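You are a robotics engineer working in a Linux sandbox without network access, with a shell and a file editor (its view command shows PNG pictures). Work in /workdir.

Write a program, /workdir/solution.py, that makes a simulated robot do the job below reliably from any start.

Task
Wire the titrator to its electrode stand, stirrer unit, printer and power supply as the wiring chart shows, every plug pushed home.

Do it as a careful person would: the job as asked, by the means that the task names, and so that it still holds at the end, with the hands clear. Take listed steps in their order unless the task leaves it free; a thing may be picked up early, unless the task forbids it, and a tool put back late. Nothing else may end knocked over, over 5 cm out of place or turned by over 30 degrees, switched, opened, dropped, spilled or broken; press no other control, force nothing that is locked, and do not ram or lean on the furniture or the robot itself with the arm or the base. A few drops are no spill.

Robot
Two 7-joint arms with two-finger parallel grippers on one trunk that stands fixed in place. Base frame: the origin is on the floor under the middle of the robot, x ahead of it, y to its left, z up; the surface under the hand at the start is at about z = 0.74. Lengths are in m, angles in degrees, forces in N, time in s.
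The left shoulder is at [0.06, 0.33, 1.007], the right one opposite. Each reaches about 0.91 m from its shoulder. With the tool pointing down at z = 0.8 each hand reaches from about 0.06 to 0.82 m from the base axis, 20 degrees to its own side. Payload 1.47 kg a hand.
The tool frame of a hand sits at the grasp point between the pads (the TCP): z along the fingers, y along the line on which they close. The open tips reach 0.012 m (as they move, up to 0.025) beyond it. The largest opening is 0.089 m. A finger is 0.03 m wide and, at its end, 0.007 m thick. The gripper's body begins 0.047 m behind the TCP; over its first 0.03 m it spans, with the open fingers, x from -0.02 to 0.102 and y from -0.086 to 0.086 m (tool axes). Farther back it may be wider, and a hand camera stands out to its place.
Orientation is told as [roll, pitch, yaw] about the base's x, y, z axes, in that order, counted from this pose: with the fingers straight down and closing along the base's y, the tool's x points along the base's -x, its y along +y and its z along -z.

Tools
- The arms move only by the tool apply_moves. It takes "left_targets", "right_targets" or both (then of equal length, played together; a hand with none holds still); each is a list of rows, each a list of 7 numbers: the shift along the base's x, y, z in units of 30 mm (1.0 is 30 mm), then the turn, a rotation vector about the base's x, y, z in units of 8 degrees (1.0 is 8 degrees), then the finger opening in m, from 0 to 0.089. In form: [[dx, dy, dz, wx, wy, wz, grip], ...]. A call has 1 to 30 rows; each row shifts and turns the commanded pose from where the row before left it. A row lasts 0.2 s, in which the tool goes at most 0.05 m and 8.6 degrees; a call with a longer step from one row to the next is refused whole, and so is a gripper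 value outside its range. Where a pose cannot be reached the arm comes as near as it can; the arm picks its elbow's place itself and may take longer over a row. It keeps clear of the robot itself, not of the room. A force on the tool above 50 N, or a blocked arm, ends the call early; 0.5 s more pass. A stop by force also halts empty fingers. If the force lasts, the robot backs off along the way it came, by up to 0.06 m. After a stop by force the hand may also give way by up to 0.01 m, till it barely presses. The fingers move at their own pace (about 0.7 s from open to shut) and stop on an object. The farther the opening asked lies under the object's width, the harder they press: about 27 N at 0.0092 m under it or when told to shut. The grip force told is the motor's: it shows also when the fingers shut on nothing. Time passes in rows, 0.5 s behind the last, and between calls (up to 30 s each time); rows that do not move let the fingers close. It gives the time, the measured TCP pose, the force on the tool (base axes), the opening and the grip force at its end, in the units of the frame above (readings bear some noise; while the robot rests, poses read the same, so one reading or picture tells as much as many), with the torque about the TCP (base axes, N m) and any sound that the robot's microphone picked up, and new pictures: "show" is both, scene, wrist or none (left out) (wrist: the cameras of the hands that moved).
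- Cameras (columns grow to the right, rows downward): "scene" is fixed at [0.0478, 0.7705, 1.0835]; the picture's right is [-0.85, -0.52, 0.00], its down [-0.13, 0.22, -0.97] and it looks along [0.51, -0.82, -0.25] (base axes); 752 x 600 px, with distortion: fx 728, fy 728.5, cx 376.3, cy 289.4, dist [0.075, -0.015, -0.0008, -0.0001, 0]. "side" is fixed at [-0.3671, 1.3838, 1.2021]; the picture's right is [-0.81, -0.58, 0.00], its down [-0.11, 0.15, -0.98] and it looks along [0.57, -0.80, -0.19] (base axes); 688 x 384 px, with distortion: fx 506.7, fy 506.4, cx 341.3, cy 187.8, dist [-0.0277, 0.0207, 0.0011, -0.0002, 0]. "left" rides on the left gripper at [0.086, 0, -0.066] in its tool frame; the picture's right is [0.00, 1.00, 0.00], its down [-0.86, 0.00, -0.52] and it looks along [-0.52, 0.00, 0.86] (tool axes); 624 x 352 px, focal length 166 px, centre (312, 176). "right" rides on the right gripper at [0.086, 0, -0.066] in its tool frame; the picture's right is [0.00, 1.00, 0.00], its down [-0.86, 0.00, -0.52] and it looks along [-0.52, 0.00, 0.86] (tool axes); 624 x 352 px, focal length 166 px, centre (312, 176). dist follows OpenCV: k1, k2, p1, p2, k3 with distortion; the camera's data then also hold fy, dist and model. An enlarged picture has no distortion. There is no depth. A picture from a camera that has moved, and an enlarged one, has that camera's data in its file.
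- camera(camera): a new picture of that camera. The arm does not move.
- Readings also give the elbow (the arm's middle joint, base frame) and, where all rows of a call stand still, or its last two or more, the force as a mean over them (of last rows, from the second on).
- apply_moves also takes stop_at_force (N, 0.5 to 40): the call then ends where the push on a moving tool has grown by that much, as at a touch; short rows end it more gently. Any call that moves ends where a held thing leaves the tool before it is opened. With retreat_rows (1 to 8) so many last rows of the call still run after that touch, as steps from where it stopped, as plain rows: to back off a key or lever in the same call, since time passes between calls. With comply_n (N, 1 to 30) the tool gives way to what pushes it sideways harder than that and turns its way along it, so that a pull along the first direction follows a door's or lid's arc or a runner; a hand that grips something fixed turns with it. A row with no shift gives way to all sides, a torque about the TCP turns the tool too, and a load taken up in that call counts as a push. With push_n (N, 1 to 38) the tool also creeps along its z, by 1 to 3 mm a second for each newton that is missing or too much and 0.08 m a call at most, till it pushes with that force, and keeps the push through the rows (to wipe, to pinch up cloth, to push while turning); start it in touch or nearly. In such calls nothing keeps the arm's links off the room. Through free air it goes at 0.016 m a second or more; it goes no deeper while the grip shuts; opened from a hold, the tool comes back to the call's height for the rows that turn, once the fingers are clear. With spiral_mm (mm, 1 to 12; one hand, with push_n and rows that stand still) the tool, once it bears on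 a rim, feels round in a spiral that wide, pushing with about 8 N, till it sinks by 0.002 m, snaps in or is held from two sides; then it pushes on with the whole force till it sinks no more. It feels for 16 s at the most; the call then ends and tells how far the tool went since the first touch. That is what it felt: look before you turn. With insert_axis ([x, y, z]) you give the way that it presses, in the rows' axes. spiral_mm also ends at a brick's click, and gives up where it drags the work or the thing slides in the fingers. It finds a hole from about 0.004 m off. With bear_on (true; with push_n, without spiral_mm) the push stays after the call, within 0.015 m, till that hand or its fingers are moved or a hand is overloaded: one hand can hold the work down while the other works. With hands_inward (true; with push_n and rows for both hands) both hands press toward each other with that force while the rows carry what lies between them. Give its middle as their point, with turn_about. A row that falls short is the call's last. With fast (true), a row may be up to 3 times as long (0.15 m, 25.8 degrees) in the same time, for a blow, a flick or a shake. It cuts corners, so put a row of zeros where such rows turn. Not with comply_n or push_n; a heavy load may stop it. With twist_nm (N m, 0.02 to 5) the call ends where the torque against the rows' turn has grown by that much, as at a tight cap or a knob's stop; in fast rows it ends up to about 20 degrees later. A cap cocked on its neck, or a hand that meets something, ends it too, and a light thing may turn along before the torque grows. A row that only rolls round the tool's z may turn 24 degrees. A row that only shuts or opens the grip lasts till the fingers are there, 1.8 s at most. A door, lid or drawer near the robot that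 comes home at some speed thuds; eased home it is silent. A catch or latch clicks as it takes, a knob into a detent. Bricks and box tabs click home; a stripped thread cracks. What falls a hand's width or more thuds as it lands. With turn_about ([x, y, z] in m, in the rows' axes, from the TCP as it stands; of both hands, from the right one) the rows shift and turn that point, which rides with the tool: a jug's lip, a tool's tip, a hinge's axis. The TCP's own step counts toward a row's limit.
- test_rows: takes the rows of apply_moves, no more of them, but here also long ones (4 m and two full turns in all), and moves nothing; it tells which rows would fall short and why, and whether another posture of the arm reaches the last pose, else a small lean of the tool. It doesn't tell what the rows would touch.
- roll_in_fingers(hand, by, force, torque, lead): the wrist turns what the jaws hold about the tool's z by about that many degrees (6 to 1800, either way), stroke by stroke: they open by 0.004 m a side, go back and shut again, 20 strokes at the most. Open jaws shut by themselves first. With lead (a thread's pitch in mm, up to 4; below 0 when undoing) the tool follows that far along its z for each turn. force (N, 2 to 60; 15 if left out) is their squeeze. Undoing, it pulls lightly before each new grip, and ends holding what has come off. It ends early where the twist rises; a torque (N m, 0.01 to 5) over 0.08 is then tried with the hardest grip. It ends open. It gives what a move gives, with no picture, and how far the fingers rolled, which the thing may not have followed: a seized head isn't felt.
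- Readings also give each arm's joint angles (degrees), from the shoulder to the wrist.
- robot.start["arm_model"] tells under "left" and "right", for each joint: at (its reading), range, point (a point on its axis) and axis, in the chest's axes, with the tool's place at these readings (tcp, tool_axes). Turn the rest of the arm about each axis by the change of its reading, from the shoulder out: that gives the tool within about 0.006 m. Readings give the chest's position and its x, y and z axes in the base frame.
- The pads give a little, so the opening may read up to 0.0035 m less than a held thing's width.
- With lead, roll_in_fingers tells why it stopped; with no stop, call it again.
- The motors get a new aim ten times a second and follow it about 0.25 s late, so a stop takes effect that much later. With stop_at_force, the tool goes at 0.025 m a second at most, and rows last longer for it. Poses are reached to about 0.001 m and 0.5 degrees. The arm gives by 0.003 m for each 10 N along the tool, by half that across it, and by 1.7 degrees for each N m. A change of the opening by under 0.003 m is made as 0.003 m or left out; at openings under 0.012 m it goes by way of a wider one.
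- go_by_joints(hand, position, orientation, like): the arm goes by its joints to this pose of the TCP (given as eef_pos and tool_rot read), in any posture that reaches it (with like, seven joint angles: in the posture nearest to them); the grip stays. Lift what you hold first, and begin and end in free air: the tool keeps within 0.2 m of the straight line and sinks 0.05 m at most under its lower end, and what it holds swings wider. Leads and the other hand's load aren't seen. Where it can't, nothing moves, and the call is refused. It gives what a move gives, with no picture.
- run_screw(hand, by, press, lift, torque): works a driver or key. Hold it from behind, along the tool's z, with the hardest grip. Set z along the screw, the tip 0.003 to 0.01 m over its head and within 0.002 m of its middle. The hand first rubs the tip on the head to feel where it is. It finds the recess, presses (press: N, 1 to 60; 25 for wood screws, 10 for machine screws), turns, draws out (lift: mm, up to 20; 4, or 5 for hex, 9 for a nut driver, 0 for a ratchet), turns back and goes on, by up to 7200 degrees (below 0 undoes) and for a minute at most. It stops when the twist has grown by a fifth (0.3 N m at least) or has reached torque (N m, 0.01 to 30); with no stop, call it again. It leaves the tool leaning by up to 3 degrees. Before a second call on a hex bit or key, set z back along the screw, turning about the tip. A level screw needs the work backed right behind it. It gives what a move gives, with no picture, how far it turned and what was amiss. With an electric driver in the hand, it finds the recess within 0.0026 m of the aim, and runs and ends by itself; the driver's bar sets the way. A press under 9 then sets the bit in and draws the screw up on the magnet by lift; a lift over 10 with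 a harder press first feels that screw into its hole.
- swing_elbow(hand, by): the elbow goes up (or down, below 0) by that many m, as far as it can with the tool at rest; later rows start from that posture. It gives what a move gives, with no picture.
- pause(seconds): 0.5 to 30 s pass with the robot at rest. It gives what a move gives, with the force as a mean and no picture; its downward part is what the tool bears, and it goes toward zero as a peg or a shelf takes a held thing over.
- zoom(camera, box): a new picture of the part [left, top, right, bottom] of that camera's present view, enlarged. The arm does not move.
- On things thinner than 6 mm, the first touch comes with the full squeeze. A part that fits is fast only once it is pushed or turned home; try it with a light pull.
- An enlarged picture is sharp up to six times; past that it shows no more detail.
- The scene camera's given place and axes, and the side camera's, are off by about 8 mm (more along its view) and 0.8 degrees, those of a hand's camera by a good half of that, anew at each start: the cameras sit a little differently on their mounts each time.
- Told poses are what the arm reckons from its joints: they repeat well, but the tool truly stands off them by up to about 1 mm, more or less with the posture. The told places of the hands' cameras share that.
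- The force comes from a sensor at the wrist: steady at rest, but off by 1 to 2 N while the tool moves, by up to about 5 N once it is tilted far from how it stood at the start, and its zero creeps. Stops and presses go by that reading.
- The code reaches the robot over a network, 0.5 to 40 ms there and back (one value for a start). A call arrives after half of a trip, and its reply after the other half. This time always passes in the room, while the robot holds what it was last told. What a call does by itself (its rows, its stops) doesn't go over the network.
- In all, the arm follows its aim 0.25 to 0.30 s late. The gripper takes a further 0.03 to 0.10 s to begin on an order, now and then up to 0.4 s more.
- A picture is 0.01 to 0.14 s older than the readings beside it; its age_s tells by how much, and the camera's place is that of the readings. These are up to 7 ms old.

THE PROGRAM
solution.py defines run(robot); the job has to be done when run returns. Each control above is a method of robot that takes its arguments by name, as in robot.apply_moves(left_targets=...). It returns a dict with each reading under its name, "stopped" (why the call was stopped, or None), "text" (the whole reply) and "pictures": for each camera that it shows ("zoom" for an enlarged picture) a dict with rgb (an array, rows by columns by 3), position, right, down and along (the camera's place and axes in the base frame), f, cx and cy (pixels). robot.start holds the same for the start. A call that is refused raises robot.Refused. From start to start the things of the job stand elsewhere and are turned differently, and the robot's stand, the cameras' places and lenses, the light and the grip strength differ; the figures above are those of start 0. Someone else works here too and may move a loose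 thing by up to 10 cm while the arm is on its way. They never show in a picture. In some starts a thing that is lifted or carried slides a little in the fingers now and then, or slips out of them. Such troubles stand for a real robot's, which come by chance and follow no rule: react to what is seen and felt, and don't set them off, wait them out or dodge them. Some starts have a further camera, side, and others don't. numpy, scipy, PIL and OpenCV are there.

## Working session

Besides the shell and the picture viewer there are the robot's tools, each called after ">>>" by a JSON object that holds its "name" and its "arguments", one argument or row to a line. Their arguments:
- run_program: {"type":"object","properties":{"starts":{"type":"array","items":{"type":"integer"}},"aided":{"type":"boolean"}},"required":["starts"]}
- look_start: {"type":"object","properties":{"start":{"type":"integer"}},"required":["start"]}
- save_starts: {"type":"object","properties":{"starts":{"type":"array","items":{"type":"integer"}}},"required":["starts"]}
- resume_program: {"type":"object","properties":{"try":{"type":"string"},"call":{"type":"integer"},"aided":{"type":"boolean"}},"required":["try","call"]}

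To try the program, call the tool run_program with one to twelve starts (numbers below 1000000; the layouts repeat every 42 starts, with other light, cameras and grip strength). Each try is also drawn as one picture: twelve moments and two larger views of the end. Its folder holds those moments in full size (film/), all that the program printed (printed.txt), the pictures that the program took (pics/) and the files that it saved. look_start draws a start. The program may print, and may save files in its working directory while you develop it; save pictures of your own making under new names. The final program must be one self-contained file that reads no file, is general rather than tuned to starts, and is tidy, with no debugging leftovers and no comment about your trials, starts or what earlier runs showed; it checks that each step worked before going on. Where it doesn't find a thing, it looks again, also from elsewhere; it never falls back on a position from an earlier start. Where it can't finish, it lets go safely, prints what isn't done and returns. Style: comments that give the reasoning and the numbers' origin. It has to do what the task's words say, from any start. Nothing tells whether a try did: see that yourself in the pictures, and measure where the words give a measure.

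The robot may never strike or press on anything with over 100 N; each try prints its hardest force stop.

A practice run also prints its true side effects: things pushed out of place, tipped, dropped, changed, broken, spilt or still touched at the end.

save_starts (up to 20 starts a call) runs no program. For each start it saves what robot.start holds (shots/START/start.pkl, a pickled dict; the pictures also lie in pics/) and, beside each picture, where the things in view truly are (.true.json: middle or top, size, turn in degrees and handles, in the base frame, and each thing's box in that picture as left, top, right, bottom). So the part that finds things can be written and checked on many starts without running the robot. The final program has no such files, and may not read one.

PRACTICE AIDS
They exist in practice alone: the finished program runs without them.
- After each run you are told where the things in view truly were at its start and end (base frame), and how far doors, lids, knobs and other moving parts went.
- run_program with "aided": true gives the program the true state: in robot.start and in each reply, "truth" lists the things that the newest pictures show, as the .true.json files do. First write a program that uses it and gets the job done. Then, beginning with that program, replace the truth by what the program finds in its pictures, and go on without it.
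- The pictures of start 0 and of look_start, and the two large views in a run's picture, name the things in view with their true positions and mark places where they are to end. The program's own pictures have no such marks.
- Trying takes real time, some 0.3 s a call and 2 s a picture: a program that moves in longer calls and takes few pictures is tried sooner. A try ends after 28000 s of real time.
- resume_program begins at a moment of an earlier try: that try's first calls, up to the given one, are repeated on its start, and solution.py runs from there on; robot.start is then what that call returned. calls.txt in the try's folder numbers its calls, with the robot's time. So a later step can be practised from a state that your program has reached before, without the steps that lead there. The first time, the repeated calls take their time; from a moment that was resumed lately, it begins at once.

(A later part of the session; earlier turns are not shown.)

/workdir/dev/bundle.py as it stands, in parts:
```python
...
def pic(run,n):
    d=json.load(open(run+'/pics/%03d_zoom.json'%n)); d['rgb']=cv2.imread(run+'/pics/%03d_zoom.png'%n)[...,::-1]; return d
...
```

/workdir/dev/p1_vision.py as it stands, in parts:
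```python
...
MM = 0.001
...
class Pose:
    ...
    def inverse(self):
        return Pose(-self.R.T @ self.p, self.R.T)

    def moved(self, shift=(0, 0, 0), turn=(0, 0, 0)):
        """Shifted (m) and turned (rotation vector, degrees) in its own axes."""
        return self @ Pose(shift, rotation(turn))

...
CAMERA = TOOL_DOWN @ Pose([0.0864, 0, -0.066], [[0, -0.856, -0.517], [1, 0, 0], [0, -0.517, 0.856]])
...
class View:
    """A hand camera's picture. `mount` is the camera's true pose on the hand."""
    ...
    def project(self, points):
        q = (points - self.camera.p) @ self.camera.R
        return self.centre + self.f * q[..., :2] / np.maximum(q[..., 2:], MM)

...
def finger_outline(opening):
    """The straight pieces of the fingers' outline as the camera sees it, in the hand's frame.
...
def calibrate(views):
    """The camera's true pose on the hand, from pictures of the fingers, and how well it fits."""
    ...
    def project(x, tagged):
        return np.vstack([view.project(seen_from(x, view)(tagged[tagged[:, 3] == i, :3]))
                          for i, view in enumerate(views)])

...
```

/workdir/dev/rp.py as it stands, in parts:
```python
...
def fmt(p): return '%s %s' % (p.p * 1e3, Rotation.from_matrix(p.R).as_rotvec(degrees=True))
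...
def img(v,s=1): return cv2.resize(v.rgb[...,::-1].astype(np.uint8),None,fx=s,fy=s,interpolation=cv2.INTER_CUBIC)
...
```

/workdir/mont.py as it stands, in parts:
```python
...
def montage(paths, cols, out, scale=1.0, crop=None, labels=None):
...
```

```bash
cd /workdir && sed -n 1,390p dev/p3_job.py
```

```text
# ---------------------------------------------------------------- the order of the work

Socket = namedtuple("Socket", "colour unit index")
SOCKETS = [Socket(colour, name, index) for colour, (unit, port) in CHART.items()
           for name, index in ((unit, 0), ("titrator", [p.name for p in UNITS["titrator"].ports].index(port)))]
CORD = 0.43  # a cord's length

# A plug on the bench: its pose, the points of its cord as far as that could be
# followed, and the leads that the cord meets at each.
Loose = namedtuple("Loose", "pose cord meets")


def partner(socket):
    return next(other for other in SOCKETS if other.colour == socket.colour and other != socket)


def cord_between(first, second):
    """About how the stiff cord runs, seen from above: the curve of its length that leaves both plugs straight."""
    t = np.linspace(0, 1, 40)[:, None]
    weights = np.hstack([(1 - t) ** 3, 3 * t * (1 - t) ** 2, 3 * t ** 2 * (1 - t), t ** 3])
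    for handle in np.arange(0.04, 0.4, 0.01):
        curve = weights @ np.array([first([-0.025, 0, 0]), first([-handle, 0, 0]),
                                    second([-handle, 0, 0]), second([-0.025, 0, 0])])[:, :2]
        if length(np.diff(curve, axis=0)).sum() > CORD:
            break
    return curve


def best_order(loose, seats):
    """The order for the loose plugs in which moved cords get least in the way of plugs still to be taken.

    For each socket, `loose` gives its plug on the bench and `seats` that plug's pose when it is home.
    """
    @lru_cache(maxsize=None)
    def covers(socket, partner_lies, target):
        other = partner(socket)
        # Only a cord's first half is foreseeable from this end; it hangs highest there, too.
        curve = cord_between(seats[socket], loose[other].pose if partner_lies else seats[other])[:20]
        return np.max(np.exp(-(length(curve - loose[target].pose.p[:2]) / 0.03) ** 2) * np.linspace(1, 0.5, 20))

    def outward(socket):
        return np.sign(seats[socket].p[1] - seats[partner(socket)].p[1])

    @lru_cache(maxsize=None)
    def disturbs(socket, other):
        beyond = outward(socket) * (seats[socket].p - loose[other].pose.p)[1]
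        if other.colour == socket.colour:
            # Carried past its partner, a plug lays the cord across that one and twists it.
            return 2 * np.clip((0.05 - beyond) / 0.05, 0, 1.5)
        if socket.unit == other.unit and outward(socket) != outward(other) and beyond > -0.03:
            # Carried past a plug that comes from the titrator's other side, it shuts that one in.
            return 3 * min((beyond + 0.03) / 0.04, 1)
        # A loop that is drawn away sweeps along a plug that lies in it, or whose cord soon enters it.
        loop = loose[socket].cord[:, :2].astype(np.float32)
        inside = [np.exp(-k / 8) for k, point in enumerate([loose[other].pose.p, *loose[other].cord[:10]])
                  if cv2.pointPolygonTest(loop, tuple(point[:2]), False) > 0]
        way = abs(seats[socket].p[1] - loose[socket].pose.p[1])
        return 1.5 * max(inside, default=0) * min(0.3 + way / 0.2, 1)

    def risk(socket, left):
        return (sum(covers(moved, partner(moved) in left, socket) for moved in loose if moved not in left)
                + sum(covers(moved, False, socket) for moved in SOCKETS
                      if moved not in loose and partner(moved) in loose and partner(moved) not in left)
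                + sum(disturbs(socket, other) for other in left - {socket}))

    @lru_cache(maxsize=None)
    def cheapest(left):
        options = [(risk(socket, left) + cheapest(left - {socket})[0], [socket] + cheapest(left - {socket})[1])
                   for socket in sorted(left)]
        return min(options, default=(0.0, []))

    dbg("plan", cheapest(frozenset(loose))[0], *[s.colour[:3] + ">" + s.unit[:3] for s in cheapest(frozenset(loose))[1]])
    return cheapest(frozenset(loose))[1]


# ---------------------------------------------------------------- getting at a plug

# The hand on a plug, in the plug's frame. The fingers' links stay 7 mm behind
# the plug's shoulder, and their ends 2 mm over the bench.
GRIP = Pose([-0.011, 0, 0.0205])
LINKS = np.array([0.019, 0, 0.034])  # the links' foremost point, in the hand's frame
FINGERS = 0.025  # how far the fingers' ends reach below the hand
OVER_CORDS = 0.0025  # this much higher, the fingers clear a cord that lies flat
OVER_PLUGS = 0.0125  # and this much, a plug

# Where the fingers come down, from their place on the plug, and how far open. They
# then slide into place, and so push aside any cord that lies across the plug.
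Entry = namedtuple("Entry", "ahead left opening")
ENTRIES = [Entry(ahead * MM, left * MM, opening) for opening in (AJAR, NARROW)
           for ahead, left in ((0, 0), (-12, 0), (-24, 0), (-36, 0), (-48, 0), (12, 0), (24, 0), (36, 0),
                               (0, 32), (0, -32))]


def under_fingers(points, pose, opening, spare=0.003):
    """How many of the points lie under or between the fingers (30 by 7 mm) of a hand at that pose."""
    away = np.abs(pose.inverse()(points))
    return np.sum((away[:, 0] < 0.015 + spare) & (away[:, 1] < opening / 2 + 0.007 + spare))


class Hemmed(Trouble):
    """The fingers cannot get at a plug where it lies."""


class Misplaced(Trouble):
    """A unit does not stand where it was thought to."""


# ---------------------------------------------------------------- the job

STIFFNESS = 2500  # N/m at a held plug: bending and tilting, the arm gives 0.4 mm for each N
PUSH_LIMIT = 38  # N: plugs take up to 30, and rub in their ports
TUG_LIMIT = 5  # N: a seated plug comes out at 8
REACH = 0.85  # from the base's axis to a port: the hand's 0.82 and a plug
BENCH_DEPTH = 0.27  # from the titrator to just short of the bench's front edge
CARRY_HEIGHT = 0.11  # takes a plug and the fingers over the top of every housing
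PLUG_SPACING = 0.042  # leaves room for a finger between two plugs


class Job:
    def __init__(self, robot):
        self.left, self.right = self.hands = Hand(robot, "left"), Hand(robot, "right")
        self.faces = {}  # where each unit's face was last seen
        self.loose = {}  # for each empty socket, where its plug was last seen
        self.leads = {}  # for each colour, points of the bench on which that lead was last seen
        self.done = set()
        self.failures = Counter()
        self.entries_tried = {socket: Counter() for socket in SOCKETS}  # since its plug was last moved
        self.pinches_tried = Counter()
        self.found_tilted = Counter()
        self.missed = Counter()
        self.untwistings = 0
        self.unplugged = set()
        self.mistaken = []  # places that looked like a plug only from afar

    def port(self, socket):
        """A port's pose, level: where a plug's shoulder ends up."""
        pose = port_pose(socket.unit, self.faces[socket.unit], socket.index)
        return level(pose.p, pose.heading)

    def seat(self, socket):
        return self.port(socket).moved([-BODY[0] * MM, 0, 0])

    def hands_for(self, socket):
        """Both hands; first the one on the side of the titrator where this lead's unit stands."""
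        on_left = self.faces[CHART[socket.colour][0]].p[1] > self.faces["titrator"].p[1]
        return self.hands if on_left else self.hands[::-1]

    def take_turn(self, hand, inward=False):
        (self.right if hand is self.left else self.left).park()
        if hand.parked or hand.turns_inward != inward:
            hand.wind(inward)

    def hand_for(self, socket, pose, *later):
        """Makes ready a hand whose wrist can turn to that pose on the bench, and that reaches the later ones."""
        for inward in (False, True):
            for hand in self.hands_for(socket):
                way = hand.outward * (-1 if inward else 1)
                # Wound inward, an arm is at ease only on its own side; else it reaches well across.
                if pose.heading * way > -80 and pose.p[1] * hand.outward > (0.15 if inward else -0.25):
                    hand.park()
                    self.take_turn(hand, inward)
                    if hand.reaches(pose.raised(0.15), pose, pose.moved(turn=[0, 0, -5 * way]), *later):
                        return hand
        raise Hemmed(f"the {socket.colour} plug is out of reach")

    def room_before(self, point):
        """How far a point lies in front of the unit that is nearest to it sideways, and that unit."""
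        local = {name: face.inverse()(point) for name, face in self.faces.items()}
        nearest = min(local, key=lambda name: abs(local[name][1]) - UNITS[name].width * MM / 2)
        return -local[nearest][0], UNITS[nearest]

    def on_open_bench(self, point):
        # Nearer to a unit than 12 mm is its shadow.
        return 0.012 < self.room_before(point)[0] and self.faces["titrator"].p[0] - point[0] < BENCH_DEPTH

    def spots(self, near, reach):
        """Places for a plug's axis, well clear of units and bench edge, up to `reach` left and right of a point."""
        return np.array([[self.faces["titrator"].p[0] - before, near[1] + aside, BENCH + BODY[2] * MM]
                         for before in np.arange(0.09, 0.205, 0.01) for aside in np.arange(-reach, reach + MM, 0.01)])

    def free_spot(self, socket, spots, wanted):
        """For a socket's plug, the one of these places that is near the wanted one and clear of other leads."""
        taken = np.vstack([self.other_end(socket)(np.outer(np.arange(-0.06, 0.03, 0.01), [1, 0, 0])),
                           *(points for colour, points in self.leads.items() if colour != socket.colour)])
        body = np.outer([-0.02, 0, 0.02], [1, 0, 0])
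        room = np.array([length(taken[:, None] - spot - body).min(initial=0.03) for spot in spots])
        taut = np.maximum(length(spots - self.other_end(socket).p) - (CORD - 0.1), 0)
        return spots[np.argmax(room - taut - 0.25 * length(spots - wanted))]

    def other_end(self, socket):
        """The pose of the plug at the other end of this socket's lead."""
        other = partner(socket)
        return self.loose[other].pose if other in self.loose else self.seat(other)

    def cord_side(self, socket):
        """1 if the cord leads to the left from this socket, else -1."""
        return np.copysign(1, self.other_end(socket).p[1] - self.port(socket).p[1])

    def clear_of_units(self, pose):
        """Whether the fingers and the gripper's body have room at that pose."""
        outline = along_lines([((16, -24, -24), (16, 24, -24), 3), ((-16, -24, -24), (-16, 24, -24), 3),
                               ((19, -30, 10), (19, 30, 10), 3), ((-19, -30, 10), (-19, 30, 10), 3),
                               ((20, -66, 47), (20, 66, 47), 9), ((-20, -66, 47), (-20, 66, 47), 2),
                               ((-102, -35, 47), (-102, 35, 47), 3)])[0]
        for point in pose(outline):
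            room, unit = self.room_before(point)
            if room < 0.004 and point[2] < BENCH + (unit.height + 3) * MM:
                return False
        return True

    # ------------------------------------------------------------ looking round

    def survey(self, wanted):
        """Looks along the bench for the wanted units, wherever none is yet thought to stand."""
        sightings = []
        for x, y, z in ((0.38, 0.17, 0.92), (0.33, 0.3, 0.94), (0.43, 0.1, 0.95)):
            for hand in self.hands:
                self.take_turn(hand)
                if hand.mount is CAMERA:
                    hand.calibrate()
                hand.opening = WIDE
                hand.move(level([x, y * hand.outward, z], 0).moved(turn=[0, -35, 0]))
                for aside in (0, 0.3):
                    spot = level([x + 0.19, (y + aside) * hand.outward, BENCH + PORT_HEIGHT * MM], 0)
                    sightings += search_faces(hand.look(spot.p, 2), list(UNITS), spot, 0.16, 0.25, 27)
            found = name_faces(s for s in in_one_row(sightings) if s.name in wanted and length(s.pose.p[:2]) < REACH
                               and not any(overlap(s, *known) for known in self.faces.items()))
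            dbg("survey", *[x for n, s in found.items() for x in (n[:3], s.score, s.pose)])
            # A face in plain view scores 0.65 and more, a chance match up to 0.55.
            if sum(sighting.score > 0.6 for sighting in found.values()) == len(wanted):
                break
        self.faces.update((name, sighting.pose) for name, sighting in found.items())
        if len(self.faces) < len(UNITS):
            raise Trouble("not found: " + ", ".join(set(UNITS) - set(self.faces)))

    def plugs_in(self, view, colour, masks, middle, reach):
        """The plugs of a colour that lie within `reach` of a point, as (score, pose), best first."""
        size = int(2 * reach / MM)
        return find_plugs(view, colour, masks, middle[:2] - reach, (size, size), self.on_open_bench)

    def follow(self, view, colour, masks, pose):
        cord = trace_cord(view, colour, masks, pose, 45)
        meets = leads_along(view, colour, masks, cord)
        # Beyond the bench, the dark floor looks like the black lead.
        return Loose(pose, cord, [met if self.on_open_bench(point) else set() for point, met in zip(cord, meets)])

    def look_for_plugs(self, shift):
        """Each hand looks down on its half of the bench, for the plugs of the empty sockets."""
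        middle = self.faces["titrator"].p
        found = {colour: [] for colour in CHART}
        self.leads = {colour: np.zeros((0, 3)) for colour in CHART}
        for hand in sorted(self.hands, key=lambda hand: hand.parked):
            hand.opening = AJAR
            if hand.turns_inward:
                hand.wind(False)
            hand.move(level([middle[0] - 0.13 + shift[0], middle[1] + (0.2 + shift[1]) * hand.outward, 1.0], 0))
            # The upper part of the picture, short of the fingers, shows the bench from the front edge to the units.
            view = hand.look(hand.pose([-0.12, 0, -0.26]), 1.7)
            masks = colour_masks(view)
            for colour in CHART:
                points = view.on_plane(np.argwhere(masks[colour] > 0.5)[::5, ::-1], BENCH)
                self.leads[colour] = np.vstack([self.leads[colour], points[middle[0] - points[:, 0] < BENCH_DEPTH]])
                for score, pose in self.plugs_in(view, colour, masks, view.hand.p, 0.4):
                    # Of two pictures of a plug, the one that sees it more from above counts.
                    score -= 0.2 * max(abs(pose.p[1] - view.camera.p[1]) - 0.2, 0) / 0.15
                    score -= 0.15 * sum(c == colour and length(pose.p - p) < 0.015 for c, p in self.mistaken)
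                    found[colour].append((score, self.follow(view, colour, masks, pose)))
        before, self.loose = self.loose, {}
        for colour, candidates in found.items():
            plugs = []
            for score, plug in sorted(candidates, key=lambda candidate: -candidate[0]):
                if score > 0.45 and all(length(plug.pose.p - other.pose.p) > 0.02 for other in plugs):
                    plugs.append(plug)
            dbg("  plugs", colour, *[x for s, p in sorted(candidates, key=lambda c: -c[0])[:4] if s > 0.4 for x in (s, p.pose, len(p.cord))])
            empty = sorted((s for s in SOCKETS if s.colour == colour and s not in self.done),
                           key=lambda s: self.port(s).p[1])
            plugs = plugs[:len(empty)]
            if len(plugs) == 1:
                empty.sort(key=lambda s: length((before[s].pose if s in before else self.port(s)).p - plugs[0].pose.p))
            # The left plug goes to the left socket: crossed over, the stiff cord stands up in a loop.
            leftward = rotation([0, 0, 90]) @ sum((plug.pose.R[:, 0] for plug in plugs), np.array([0.5, 0, 0]))
            self.loose.update(zip(empty, sorted(plugs, key=lambda plug: plug.pose.p @ leftward)))

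    def look_down_on(self, hand, point, zoom):
        """A picture from straight above a point, where nothing is displaced by its height."""
        hand.opening = AJAR
        hand.move(level([point[0] - hand.mount.p[0], point[1], 1.0], 0))
        view = hand.look(point, zoom)
        return view, colour_masks(view)

    def viewpoint(self, socket, side):
        """The hand's pose for a look at a port: above and before it, and to its left if `side` is 1."""
        return self.port(socket).moved([-0.08, 0.055 * side, 0.09], [0, -30, 0])

    def find_face(self, hand, socket, side, move):
        """Finds a socket's unit anew, from that side or else the other; gives the view."""
        name = socket.unit
        for pose in (self.viewpoint(socket, side), self.viewpoint(socket, -side)):
            move(pose)
            face = self.faces[name]
            # The second, wider search is for a unit that someone has moved.
            for zoom, names, reach, turn in ((2.2 if name == "titrator" else 3, [name], 0.03, 12),
                                             (1.4, list(UNITS), 0.12, 30)):
                view = hand.look(face.p, zoom)
                # Faces look alike when plugs hide their print, but none stands in another's place.
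                sightings = [s for s in search_faces(view, names, face, reach, reach, turn)
                             if not any(overlap(s, other, self.faces[other]) for other in UNITS if other != s.name)]
                sighting = name_faces(sightings).get(name)
                if sighting:
                    pose, quality = fit_face(view, name, sighting.pose)
                    dbg("  face", name, sighting.score, "fit", face.inverse() @ pose, quality)
                    if quality > 0.7:
                        self.faces[name] = pose
                        return view
        raise Misplaced(f"the {name} is not to be seen")

    # ------------------------------------------------------------ freeing a plug

    def uppermost(self, pair):
        """For each place where two plugs' cords cross, from the plugs on, the socket of the upper one."""
        def inner_crossings(cords):
            return crossings(*(cord[:28] for cord in cords))  # farther on is the loop's other end

        plugs = [self.loose[socket] for socket in pair]
        places = inner_crossings(plug.cord for plug in plugs)
        if not places:
            return []
        hand = self.hands_for(pair[0])[0]
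        self.take_turn(hand)
        # The picture reaches 0.09 m toward the robot from its aim, and 0.14 m away.
        nearest = min((plugs[0].cord[int(place[0])] for place in places), key=lambda point: point[0])
        view, masks = self.look_down_on(hand, 0.7 * nearest + 0.15 * (plugs[0].pose.p + plugs[1].pose.p), 2.3)
        cords = [trace_cord(view, socket.colour, masks, plug.pose, 28) for socket, plug in zip(pair, plugs)]
        k = int(pair[0].colour == "black")  # a gap shows best in a bright cord
        return [pair[1 - k if passes_under(view, masks[pair[k].colour], cords[k], place[k]) else k]
                for place in inner_crossings(cords)]

    def untwisting_move(self):
        """The next move toward parting two linked leads, as a socket and a pose for its plug, or None.

        Leads can lie linked like the rings of a chain, and those of the titrator's opposite sides
        are too short to be plugged in so. Seen from their inner plugs, the cords are twisted
        once round: lifting the plug of the upper cord over the other undoes half of that turn.
        """
        if self.untwistings >= 7 or any(socket.unit == "titrator" for socket in self.done):
            return None
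        inner = [socket for socket in self.loose if socket.unit == "titrator"]
        for pair in itertools.product(*([s for s in inner if self.hands_for(s)[0] is hand] for hand in self.hands)):
            uppers = self.uppermost(pair)
            swapped = self.loose[pair[0]].pose.p[1] < self.loose[pair[1]].pose.p[1]
            dbg("  uppers", *uppers, "swapped", swapped)
            if len(set(uppers[:2])) == 2 or (len(uppers) == 1 and swapped):
                self.untwistings += 1
                socket, lower = uppers[0], pair[pair[0] == uppers[0]]
                passed = self.loose[lower].pose
                way, gap = np.sign(passed.p[1] - self.loose[socket].pose.p[1]), PLUG_SPACING
                # Both plugs will pass beyond the lower one's place, so its lead's other end makes room first.
                if not swapped and partner(lower) in self.loose:
                    if way * (self.other_end(lower).p - passed.p)[1] < 2.5 * PLUG_SPACING:
                        socket, gap = partner(lower), 3 * PLUG_SPACING
                spots = self.spots(passed.p + [0, way * (gap + 0.03), 0], 0.03)
                spot = self.free_spot(socket, spots, passed.p + [0, way * gap, 0])
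                return socket, level(spot, np.clip(passed.heading, -25, 25))
        return None

    def entangled(self, socket, plug, among):
        """For how many steps from its plug a cord may be wound round a lead of the titrator's other side.

        Lifted over such a lead, the plug might link the two: it has to be drawn through first.
        Only the leads count whose titrator end is `among` these sockets.
        """
        others = {s.colour for s in among if s.unit == "titrator" and self.hands_for(s) != self.hands_for(socket)}
        steps = [k + 1 for k, met in enumerate(plug.meets[:25]) if met & others]
        return max(steps, default=0) if socket.unit == "titrator" else 0

    def choose_pinch(self, hand, socket):
        """Where to pinch a plug's cord, just past any tangle, and where to draw it: two poses of the hand."""
        colour, plug = socket.colour, self.loose[socket]
        middle = plug.cord[min(self.entangled(socket, plug, SOCKETS) + 5, len(plug.cord) - 1)]
        view, masks = self.look_down_on(hand, middle, 2)
        plug = self.follow(view, colour, masks, plug.pose)
        wound = self.entangled(socket, plug, SOCKETS)
        clutter = clutter_round(view, colour, masks, plug.pose, plug.cord[:wound + 18])
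        pinches = []
        for k in range(2, min(wound + 15, len(plug.cord) - 1)):
            # Of the two headings along the cord, the one that the wrist turns to.
            heading = ((heading_of(plug.cord[k + 1] - plug.cord[k - 1]) * hand.outward + 30) % 180 - 30) * hand.outward
            pose = level([*plug.cord[k, :2], BENCH + FINGERS], heading)
```

```bash
cd /workdir && sed -n 390,775p dev/p3_job.py
```

```text
            pose = level([*plug.cord[k, :2], BENCH + FINGERS], heading)
            if self.clear_of_units(pose) and self.on_open_bench(pose.p):
                cost = (under_fingers(clutter.all, pose, NARROW) + 4 * k + 500 * (k < wound + 2)
                        + 60 * self.pinches_tried[socket, k // 3])
                pinches.append((cost, k, pose))
        if not pinches:
            raise Trouble(f"the {colour} cord is not to be got at")
        cost, k, pose = min(pinches)
        self.pinches_tried[socket, k // 3] += 1
        # Far enough for the plug (50 mm long) to pass the tangle; not so far that the cord pulls at its other end.
        spots = self.spots(pose.p, 0.24)
        short = np.abs(length(spots - plug.cord[wound if wound < k else 0]) - k * CORD_STEP - 0.07)
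        taut = np.maximum(length(spots - self.other_end(socket)([-0.06, 0, 0])) - (CORD - k * CORD_STEP - 0.06), 0)
        goal = spots[np.argmin(short + 5 * taut + 0.4 * length(spots - pose.p))]
        dbg("DRAW", hand.side, socket, plug.pose, "wound", wound, "at", k, "cost", cost, pose, "to", goal * 1e3)
        return pose, Pose([*goal[:2], pose.p[2]], pose.R)

    def draw_free(self, socket):
        """Pinches a plug's cord where that lies free, and draws the plug away by it."""
        hand = self.hands_for(socket)[0]
        hand.park()
        self.take_turn(hand)
        self.entries_tried[socket].clear()
        pinch, goal = self.choose_pinch(hand, socket)
        hand.opening = NARROW
        hand.move(pinch.raised(0.15))
        hand.check_at(pinch.raised(0.15))
        hand.move(pinch.raised(0.06))
        try:
            if hand.move(pinch.raised(0.004), step=0.005, stop_at_force=3):
                hand.nudge(-0.006 * UP, stop_at_force=3)
            dbg("  down", pinch.inverse() @ hand.pose, bool(hand.reply["stopped"]))
            if hand.is_at(pinch, 0.006):
                hand.set_opening(0)
                dbg("  pinched", hand.width * 1e3)
                hand.move(hand.pose.raised(0.012), goal.raised(0.012), goal.raised(0.004), step=0.012, stop_at_force=3)
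                dbg("  drawn", hand.pose, hand.width * 1e3, (hand.reply["stopped"] or "")[:60])
                # Back the way it came: a loop that is stretched round a finger would cling and be torn up with it.
                hand.set_opening(NARROW)
                hand.move(hand.pose.raised(0.015), pinch.raised(0.04), step=0.012, stop_at_force=3)
        finally:
            self.let_go(hand)

    def retrieve(self, hand, socket):
        """Draws out a plug that is not to be seen, between two units say, by the last of its cord that is."""
        start = self.other_end(socket)
        view, masks = self.look_down_on(hand, start([-0.1, 0, 0]), 1.2)
        cord = view.on_plane(view.project(trace_cord(view, socket.colour, masks, start, 45)), BENCH + BODY[2] * MM)
        cord = [point for point in cord if self.on_open_bench(point)]
        dbg("RETRIEVE", socket, len(cord), cord and cord[-1])
        if len(cord) < 10:
            raise Trouble(f"the {socket.colour} lead is not to be seen")
        as_if = level(cord[-1], heading_of(cord[-1] - cord[-3])).moved([(BODY[0] + SLEEVE[0]) * MM, 0, 0])
        self.loose[socket] = self.follow(view, socket.colour, masks, as_if)
        self.draw_free(socket)

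    # ------------------------------------------------------------ taking a plug

    def look_closer(self, hand, socket):
        """A loose plug's pose, and the clutter round it."""
        colour, plug = socket.colour, self.loose[socket].pose
        view, masks = self.look_down_on(hand, plug.p, 3)
        for score, guess in self.plugs_in(view, colour, masks, plug.p, 0.04):
            if length(guess.p - plug.p) < 0.02:
                seen, quality = fit_lying(view, colour, guess, 2.5)
                dbg("  above", score, plug.inverse() @ seen, quality)
                if score > 0.45 and quality > 0.3 and abs((plug.inverse() @ seen).heading) < 45:
                    return seen, clutter_round(view, colour, masks, seen, trace_cord(view, colour, masks, seen, 8))
        self.mistaken.append((colour, plug.p))
        raise Trouble(f"the {colour} plug is not where it was seen")

    def choose_entry(self, socket, plug, clutter):
        """The way for the fingers to a plug that is least cluttered; one that has failed counts less."""
        def start(entry):
            return plug.moved([entry.ahead, entry.left, 0]) @ GRIP

        def is_open(entry):
            return all(self.clear_of_units(pose) and under_fingers(clutter.solid, pose, entry.opening, 0) < 20
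                       for pose in (start(entry), plug @ GRIP))

        def cost(entry):
            # A cord right across the fingers' way counts about 200; the simpler of two free ways wins.
            return (under_fingers(clutter.all, start(entry), entry.opening) + 70 * self.entries_tried[socket][entry[:2]]
                    + 500 * abs(entry.ahead) + 1500 * abs(entry.left) + 8 * (entry.opening < AJAR))

        entry = min(filter(is_open, ENTRIES), key=cost, default=None)
        dbg("  entry", entry and np.array(entry) * 1e3, entry and under_fingers(clutter.all, start(entry), entry.opening), "direct", under_fingers(clutter.all, plug @ GRIP, AJAR), "solid", under_fingers(clutter.solid, plug @ GRIP, NARROW, 0))
        if entry is None:
            raise Hemmed(f"there is no room beside the {socket.colour} plug")
        self.entries_tried[socket][entry[:2]] += 1
        return entry

    def hover_over(self, hand, colour, plug):
        """From close by, with the fingers just over any hanging cord: the plug's exact pose."""
        hand.move((plug @ GRIP).raised(0.15))
        hand.check_at((plug @ GRIP).raised(0.15))
        hand.move((plug @ GRIP).raised(0.05), step=0.02)
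        view = hand.look(plug.p, 3.3)
        seen, quality = fit_lying(view, colour, plug, 7)
        dbg("  hover", plug.inverse() @ seen, quality)
        if quality > 0.5:
            return seen
        # It may lie tilted or half hidden, and still be there.
        for score, guess in self.plugs_in(view, colour, colour_masks(view), plug.p, 0.04):
            if score > 0.45 and length(guess.p - plug.p) < 0.012:
                return Pose(guess.p, plug.R)
        raise Trouble(f"the {colour} plug has moved")

    def grasp(self, hand, socket):
        """Takes hold of a socket's plug on the bench; gives its pose in the hand."""
        colour = socket.colour
        plug, clutter = self.look_closer(hand, socket)
        entry = self.choose_entry(socket, plug, clutter)
        cluttered = under_fingers(clutter.all, plug @ GRIP, AJAR) > 10
        nose_covered = np.sum(length(clutter.all - plug([0.015, 0, 0])) < 0.016) > 10
        plug = self.hover_over(hand, colour, plug)
        final = (plug @ GRIP).raised(OVER_CORDS * cluttered)
        beside = final.moved([entry.ahead, entry.left, 0])
        hand.opening = entry.opening
        hand.move(beside.raised(0.05))
        sweep = OVER_PLUGS - OVER_CORDS * cluttered if entry.left else 0
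        hand.move(beside.raised(sweep), final.raised(sweep), final, step=0.005, stop_at_force=6)
        dbg("  down", final.inverse() @ hand.pose, bool(hand.reply["stopped"]))
        if not hand.is_at(final, 0.004):
            raise Trouble(f"the fingers met something beside the {colour} plug")
        if not hand.shut_on_plug():
            raise Trouble(f"the {colour} plug is not squarely in the fingers")
        dbg("  width", hand.width * 1e3, Pose((hand.pose.inverse() @ plug).p * [1, 0, 1]))
        self.entries_tried[socket].clear()
        hold = Pose((hand.pose.inverse() @ plug).p * [1, 0, 1])
        if entry.ahead < 0 or nose_covered:
            # Backward along the bench first: that takes the plug's nose out from under the cord.
            self.carry(hand, hand.pose.moved([-0.04, 0, 0.004]))
        return hold

    def carry(self, hand, *targets):
        """Moves with a plug in the hand, and stops if its cord catches or it meets something."""
        for target in targets:
            # A cord that slips off the fingers ends a call, too, with the plug still held.
            while not hand.move(target, step=0.012, stop_at_force=TUG_LIMIT) and hand.holding:
                if "left the tool" not in hand.reply["stopped"]:
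                    raise Trouble("the plug or its cord caught on something")
            if not hand.holding:
                raise Trouble("the plug slipped out of the fingers")
            hand.check_at(target)

    def lay_down(self, hand, hold, pose):
        """Brings the held plug to that pose on the bench, over whatever lies between."""
        target = pose @ hold.inverse()
        dbg("  lay down", pose)
        height = max(hand.pose.p[2], target.p[2] + 0.07)
        hand.move(Pose([*hand.pose.p[:2], height], hand.pose.R), step=0.012, stop_at_force=TUG_LIMIT)
        hand.move(Pose([*target.p[:2], height], target.R), step=0.012, stop_at_force=TUG_LIMIT)
        # Let go of just over the bench, a plug on its side is turned flat by its twisted cord.
        above = 0.015 if hand.on_its_side else 0
        hand.move(Pose([*hand.pose.p[:2], target.p[2] + above], hand.pose.R), step=0.008, stop_at_force=TUG_LIMIT)
        hand.set_opening(0.036)  # swung round by its cord, the plug wedges in less than its diagonal

    def put_aside(self, hand, socket, hold):
        """Lays the held plug before its socket, where it can be taken properly."""
        # The nearer its other end, the less the stiff cord swings the plug round; so nearer each time.
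        wanted = self.seat(socket)([-0.1, 0.04 * self.cord_side(socket) * min(self.failures[socket] + 1, 3), 0])
        self.lay_down(hand, hold, Pose(self.free_spot(socket, self.spots(hand.pose(hold.p), 0.08), wanted)))

    def let_go(self, hand):
        if hand.opening < NARROW:
            hand.set_opening(NARROW)
        hand.move(hand.pose.raised(0.05), step=0.012, stop_at_force=TUG_LIMIT)
        hand.move(Pose([*hand.pose.p[:2], max(hand.pose.p[2], 0.92)], hand.pose.R))

    # ------------------------------------------------------------ plugging in

    def aim(self, socket, hold, depth):
        """The hand's pose with the plug's tip that deep in its port (before it, if below 0)."""
        reach = (BODY[0] + TIPS[socket.colour].length) * MM
        return self.port(socket).moved([depth - reach, 0, 0]) @ hold.inverse()

    def tip(self, hand, socket, hold):
        """Where the tip's end is, in the port's frame."""
        reach = (BODY[0] + TIPS[socket.colour].length) * MM
        return (self.port(socket).inverse() @ hand.pose @ hold)([reach, 0, 0])

    def check_hold(self, view, socket, hold, slack):
        """The held plug's pose in the hand as a picture shows it, if the plug can be pushed in so."""
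        hold, quality = fit_held(view, socket.colour, hold, slack)
        dbg("  hold", view.opening * 1e3, hold, quality)
        # The links have to stay behind the plug's shoulder, and a third of its body between the fingers.
        if quality < 0.45 or hold.inverse()(LINKS)[0] > (BODY[0] - 0.5) * MM or hold.p[0] > 0.02:
            raise Trouble(f"the {socket.colour} plug has slid in the fingers")
        # A large pitch is measured up to 4 degrees short, which can jam the tip. If it won't get less, it is risked.
        if abs(hold.R[2, 0]) > np.sin(np.radians(5)):
            self.found_tilted[socket] += 1
            if self.found_tilted[socket] % 4 in (1, 2):
                raise Trouble(f"the {socket.colour} plug is tilted in the fingers")
        return hold

    def line_up(self, hand, socket, hold):
        """Sees plug and port in one picture, so that the camera's errors cancel; gives the hold and if that worked."""
        colour, name = socket.colour, socket.unit
        # A little too low, the tip leaves the hole in view.
        self.carry(hand, self.aim(socket, hold, -0.025).raised(0.02), self.aim(socket, hold, -0.014).raised(-0.004))
        view = hand.look(hand.pose(hold([BODY[0] * MM, 0, 0])), 3.2)
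        # Carried, a plug keeps its place between the fingers, but its cord may pull its tail down.
        hold = self.check_hold(view, socket, hold, (0.5 * MM, 0.5 * MM, 4))
        guess = self.port(socket)
        place, quality = fit_port(view, colour, guess, view.hand @ hold)
        dbg("  lineup face", Pose(guess.inverse()(place)), quality)
        if quality > 0.4:
            self.faces[name] = level(self.faces[name].p + place - guess.p, guess.heading)
        return hold, quality > 0.4

    def push_home(self, hand, socket, hold):
        """Pushes the plug into its port; tells whether it snapped in."""
        for _ in range(3):
            hand.move(self.aim(socket, hold, -0.004), step=0.004, stop_at_force=TUG_LIMIT)
            if length(self.tip(hand, socket, hold)[1:]) < 0.5 * MM:
                break
        if not hand.is_at(self.aim(socket, hold, -0.004), 0.0025):
            return False
        axes, zero, upright = self.port(socket).R, hand.force, self.aim(socket, hold, 0)
        tip = TIPS[socket.colour].length * MM
        hand.nudge(axes @ [0.004 + tip, 0, 0], stop_at_force=2.5)
        dbg("  touch", self.tip(hand, socket, hold) * 1e3, (hand.force - zero) @ axes)
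        told, push, rise = hand.pose, 0, 0
        # A light unit slides first, till the rail behind the units holds it.
        while not hand.heard("snap") and hand.holding and push < PUSH_LIMIT and self.tip(hand, socket, hold)[0] < 0.16:
            # The bent arm strays and tilts, so each step also yields sideways and rights the hand.
            across = np.clip(0.6 * ((hand.force - zero) @ axes)[1:] / STIFFNESS, -1.5 * MM, 1.5 * MM)
            shift = axes @ [0.004 if rise < 1.5 and push < 25 else 0.002, *across]
            turn = np.clip(0.7 * turn_between(hand.pose, upright), -1, 1)
            told = Pose(told.p + shift, rotation(turn) @ told.R) if hand.nudge(shift, turn) else hand.pose
            dbg("    push", self.tip(hand, socket, hold) * 1e3, (hand.force - zero) @ axes, "SNAP" * hand.heard("snap"))
            rise = -(hand.force - zero) @ axes[:, 0] - push
            push += rise
        snapped = hand.heard("snap")
        # Told to be where it is, the arm unbends without moving the plug.
        hand.nudge(hand.pose.p - told.p, turn_between(told, hand.pose))
        dbg("    eased", self.tip(hand, socket, hold) * 1e3, (hand.force - zero) @ axes)
        # Home, the tip reckons 2.5 mm deeper than it is long.
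        slid = self.tip(hand, socket, hold)[0] - (tip + 0.0025 if snapped else 0)
        dbg("  pushed", snapped, push, "slid", slid * 1e3)
        self.faces[socket.unit] = self.faces[socket.unit].moved([max(slid, 0), 0, 0])
        return snapped

    def plug_in(self, hand, socket, hold):
        """Plugs in what the hand has just taken; failing that, lays it where it can be taken properly."""
        colour = socket.colour
        side = self.cord_side(socket)  # from there, the plug and the fingers hide the least of the face
        try:
            if hand.on_its_side and len(TIPS[colour].section) == 2:  # a round tip goes in either way
                raise Trouble(f"the {colour} plug lies on its side")
            if not hand.reaches(hand.pose.raised(CARRY_HEIGHT), self.viewpoint(socket, side),
                                self.aim(socket, hold, -0.025), self.aim(socket, hold, 0.03)):
                raise Trouble(f"the {colour} plug has to be taken anew")
            self.carry(hand, hand.pose.raised(CARRY_HEIGHT))
            hold = self.check_hold(hand.look(hand.pose(hold.p), 4), socket, hold, (4 * MM, 1 * MM, 3))
            for _ in range(2):
                self.find_face(hand, socket, side, lambda pose: self.carry(hand, pose))
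                hold, seen = self.line_up(hand, socket, hold)
                if seen and self.push_home(hand, socket, hold):
                    self.done.add(socket)
                    return
                hand.move(Pose(hand.pose.p - 0.03 * self.port(socket).R[:, 0], hand.pose.R), step=0.004)
                self.carry(hand, hand.pose.raised(0.03))
                if seen:  # a push that misses turns the plug in the fingers
                    break
            raise Trouble(f"the {colour} plug does not go home")
        finally:
            if hand.holding and socket not in self.done:
                self.put_aside(hand, socket, hold)

    def take(self, socket, goal=None):
        """Takes a socket's plug off the bench and plugs it in, or lays it at the goal."""
        plug = self.loose[socket]
        dbg("CONNECT", socket, plug.pose, "failures", self.failures[socket], "wound", self.entangled(socket, plug, self.done), "goal", goal)
        try:
            # The crossing may be a harmless one, so it is given up on after a few tugs.
            wound = self.entangled(socket, plug, self.done) and self.failures[socket] % 6 < 4
            if wound or sum(self.entries_tried[socket].values()) >= 2:
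                raise Hemmed(f"the {socket.colour} plug lies badly")
            hand = self.hand_for(socket, plug.pose @ GRIP, *([(goal @ GRIP).raised(0.07)] if goal else []))
            try:
                hold = self.grasp(hand, socket)
                if goal:
                    self.lay_down(hand, hold, goal)
                else:
                    self.plug_in(hand, socket, hold)
            finally:
                self.let_go(hand)
        except Hemmed:
            self.draw_free(socket)
            raise

    def next_socket(self):
        order = best_order(self.loose, {socket: self.seat(socket) for socket in SOCKETS})
        # A plug that is entangled or keeps failing waits: moving the others may free it.
        return min(order, key=lambda s: (self.failures[s] // 3, self.entangled(s, self.loose[s], self.done) > 0))

    # ------------------------------------------------------------ checking

    def unplug(self, hand, socket, out):
        """Pulls out a plug that stands so far out of its seat. It is plugged in anew, as only the snap is proof."""
        self.unplugged.add(socket)
        grip = self.seat(socket).moved([-out, 0, 0]) @ GRIP
        hand.opening = NARROW
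        hand.move(grip.moved([-0.02, 0, 0.07]))
        hand.check_at(grip.moved([-0.02, 0, 0.07]))
        try:
            if hand.move(grip.raised(0.04), grip, step=0.005, stop_at_force=3) and hand.shut_on_plug():
                hand.move(grip.moved([-0.03, 0, 0]), step=0.004, stop_at_force=20)
                dbg("  pulled", hand.width * 1e3, grip.inverse() @ hand.pose, hand.heard("pop"))
                # Such a plug is askew in the fingers, too; taken off the bench it is level.
                self.put_aside(hand, socket, GRIP.inverse())
        finally:
            self.let_go(hand)

    def inspect(self, socket):
        """Tells whether a socket's plug is seen to be home; one that stands part way out is pulled out."""
        hand = self.hands_for(socket)[0]
        self.take_turn(hand)
        self.done.discard(socket)
        # Flush plugs measure up to 0.5 mm out, those short of their catch 3.5 mm and more.
        # Between lie those that a tug at the cord has set askew: they get one more try.
        limit = 2.7 * MM if socket in self.unplugged else 1.2 * MM
        gaps = []
        for side in (0.5, -0.5, 1):
            hand.opening = WIDE
            view = self.find_face(hand, socket, side, hand.move)
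            out, quality = fit_seated(view, socket.colour, self.seat(socket))
            dbg("  inspect", socket, out * 1e3, quality)
            if quality > 0.4 and out < limit:
                self.done.add(socket)
                return True
            if quality > 0.3:
                gaps.append(out)
        if len(gaps) >= 2:
            self.unplug(hand, socket, np.median(gaps))
        else:
            self.missed[socket] += 1
            if self.missed[socket] > 2:  # meanwhile, the bench has been searched from two more places
                self.retrieve(hand, socket)
        return False

    def attempt(self, step, socket, *more):
        """Does a step for a socket; where that fails, a later round starts afresh."""
        try:
            return step(socket, *more)
        except Trouble as trouble:
            dbg("TROUBLE", trouble)
            self.failures[socket] += 1
            if isinstance(trouble, Misplaced):
                self.survey([socket.unit])
            return False

    def work(self):
        self.survey(list(UNITS))
        shifts = itertools.cycle([(-0.03, 0.12), (0.04, -0.06), (-0.06, 0.04)])
        shift = (0, 0)
        for _ in range(48):  # a round for each of the eight plugs, and plenty for mishaps
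            self.look_for_plugs(shift)
            shift = (0, 0)
            if self.loose:
                self.attempt(self.take, *(self.untwisting_move() or [self.next_socket()]))
            if not self.loose or len(self.done) == len(SOCKETS):
                shift = next(shifts)  # a plug that is missing is looked for from elsewhere
                in_turn = sorted(SOCKETS, key=lambda s: (self.hands_for(s)[0].side, self.port(s).p[1]))
                if all([self.attempt(self.inspect, socket) for socket in in_turn]):
                    return


def run(robot):
    job = Job(robot)
    try:
        job.work()
    except (Trouble, robot.Refused) as trouble:
        print("Stopped:", trouble)
    for hand in job.hands:
        with suppress(robot.Refused):
            hand.park()
    for socket in SOCKETS:
        if socket not in job.done:
            print(f"Not done: the {socket.colour} lead is not plugged into the {socket.unit}.")
```

```bash
cd /workdir && cat > dev/t51.py <<'E'
import sys; sys.path.insert(0,'dev')
from bundle import *
run='runs/030_start215'
vs=[View(pic(run,7),CAMERA,0.0888),View(pic(run,10),CAMERA,0.0301)]
m,q=calibrate(vs); print(fmt(CAMERA.inverse()@m),q)
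t=CAMERA.moved(np.array([-2,1.8,-17.9])*MM)
ims=[]
for v in vs:
    im=img(v,2)
    for mm,col in ((m,(0,0,255)),(t,(0,255,0))):
        v.camera=v.hand@mm
        for u in v.project(v.hand(finger_outline(v.opening)[0]))*2+.5: cv2.circle(im,tuple((u*16).round().astype(int)),24,col,-1,cv2.LINE_AA,4)
    ims.append(im)
montage(ims,1,'v/m1.png',1)
E
rm -f v/m1.png; python3 dev/t51.py; cat runs/030_start215/pics/007_zoom.json; cat runs/030_start215/pics/010_zoom.json; ls runs/030_start215/pics | head -30
```

```text
[-0.68  5.77 -6.65] [ 0.18  0.04 -0.15] 0.8783783783783784
{"position": [0.3181, 0.2001, 0.938], "right": [0.0024, 1.0, 0.003], "down": [0.8525, -0.0035, 0.5227], "along": [0.5227, 0.0013, -0.8526], "f": 414.8, "cx": 312.0, "cy": 28.7, "age_s": 0.022}{"position": [0.3181, 0.2001, 0.938], "right": [0.0024, 1.0, 0.003], "down": [0.8525, -0.0036, 0.5227], "along": [0.5227, 0.0013, -0.8525], "f": 495.7, "cx": 312.0, "cy": 0.0, "age_s": 0.045}000_left.json
000_left.png
000_right.json
000_right.png
000_scene.json
000_scene.png
000_side.json
000_side.png
007_zoom.json
007_zoom.png
010_zoom.json
010_zoom.png
012_zoom.json
012_zoom.png
013_zoom.json
013_zoom.png
020_zoom.json
020_zoom.png
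023_zoom.json
023_zoom.png
025_zoom.json
025_zoom.png
026_zoom.json
026_zoom.png
030_zoom.json
030_zoom.png
032_zoom.json
032_zoom.png
040_zoom.json
040_zoom.png
```

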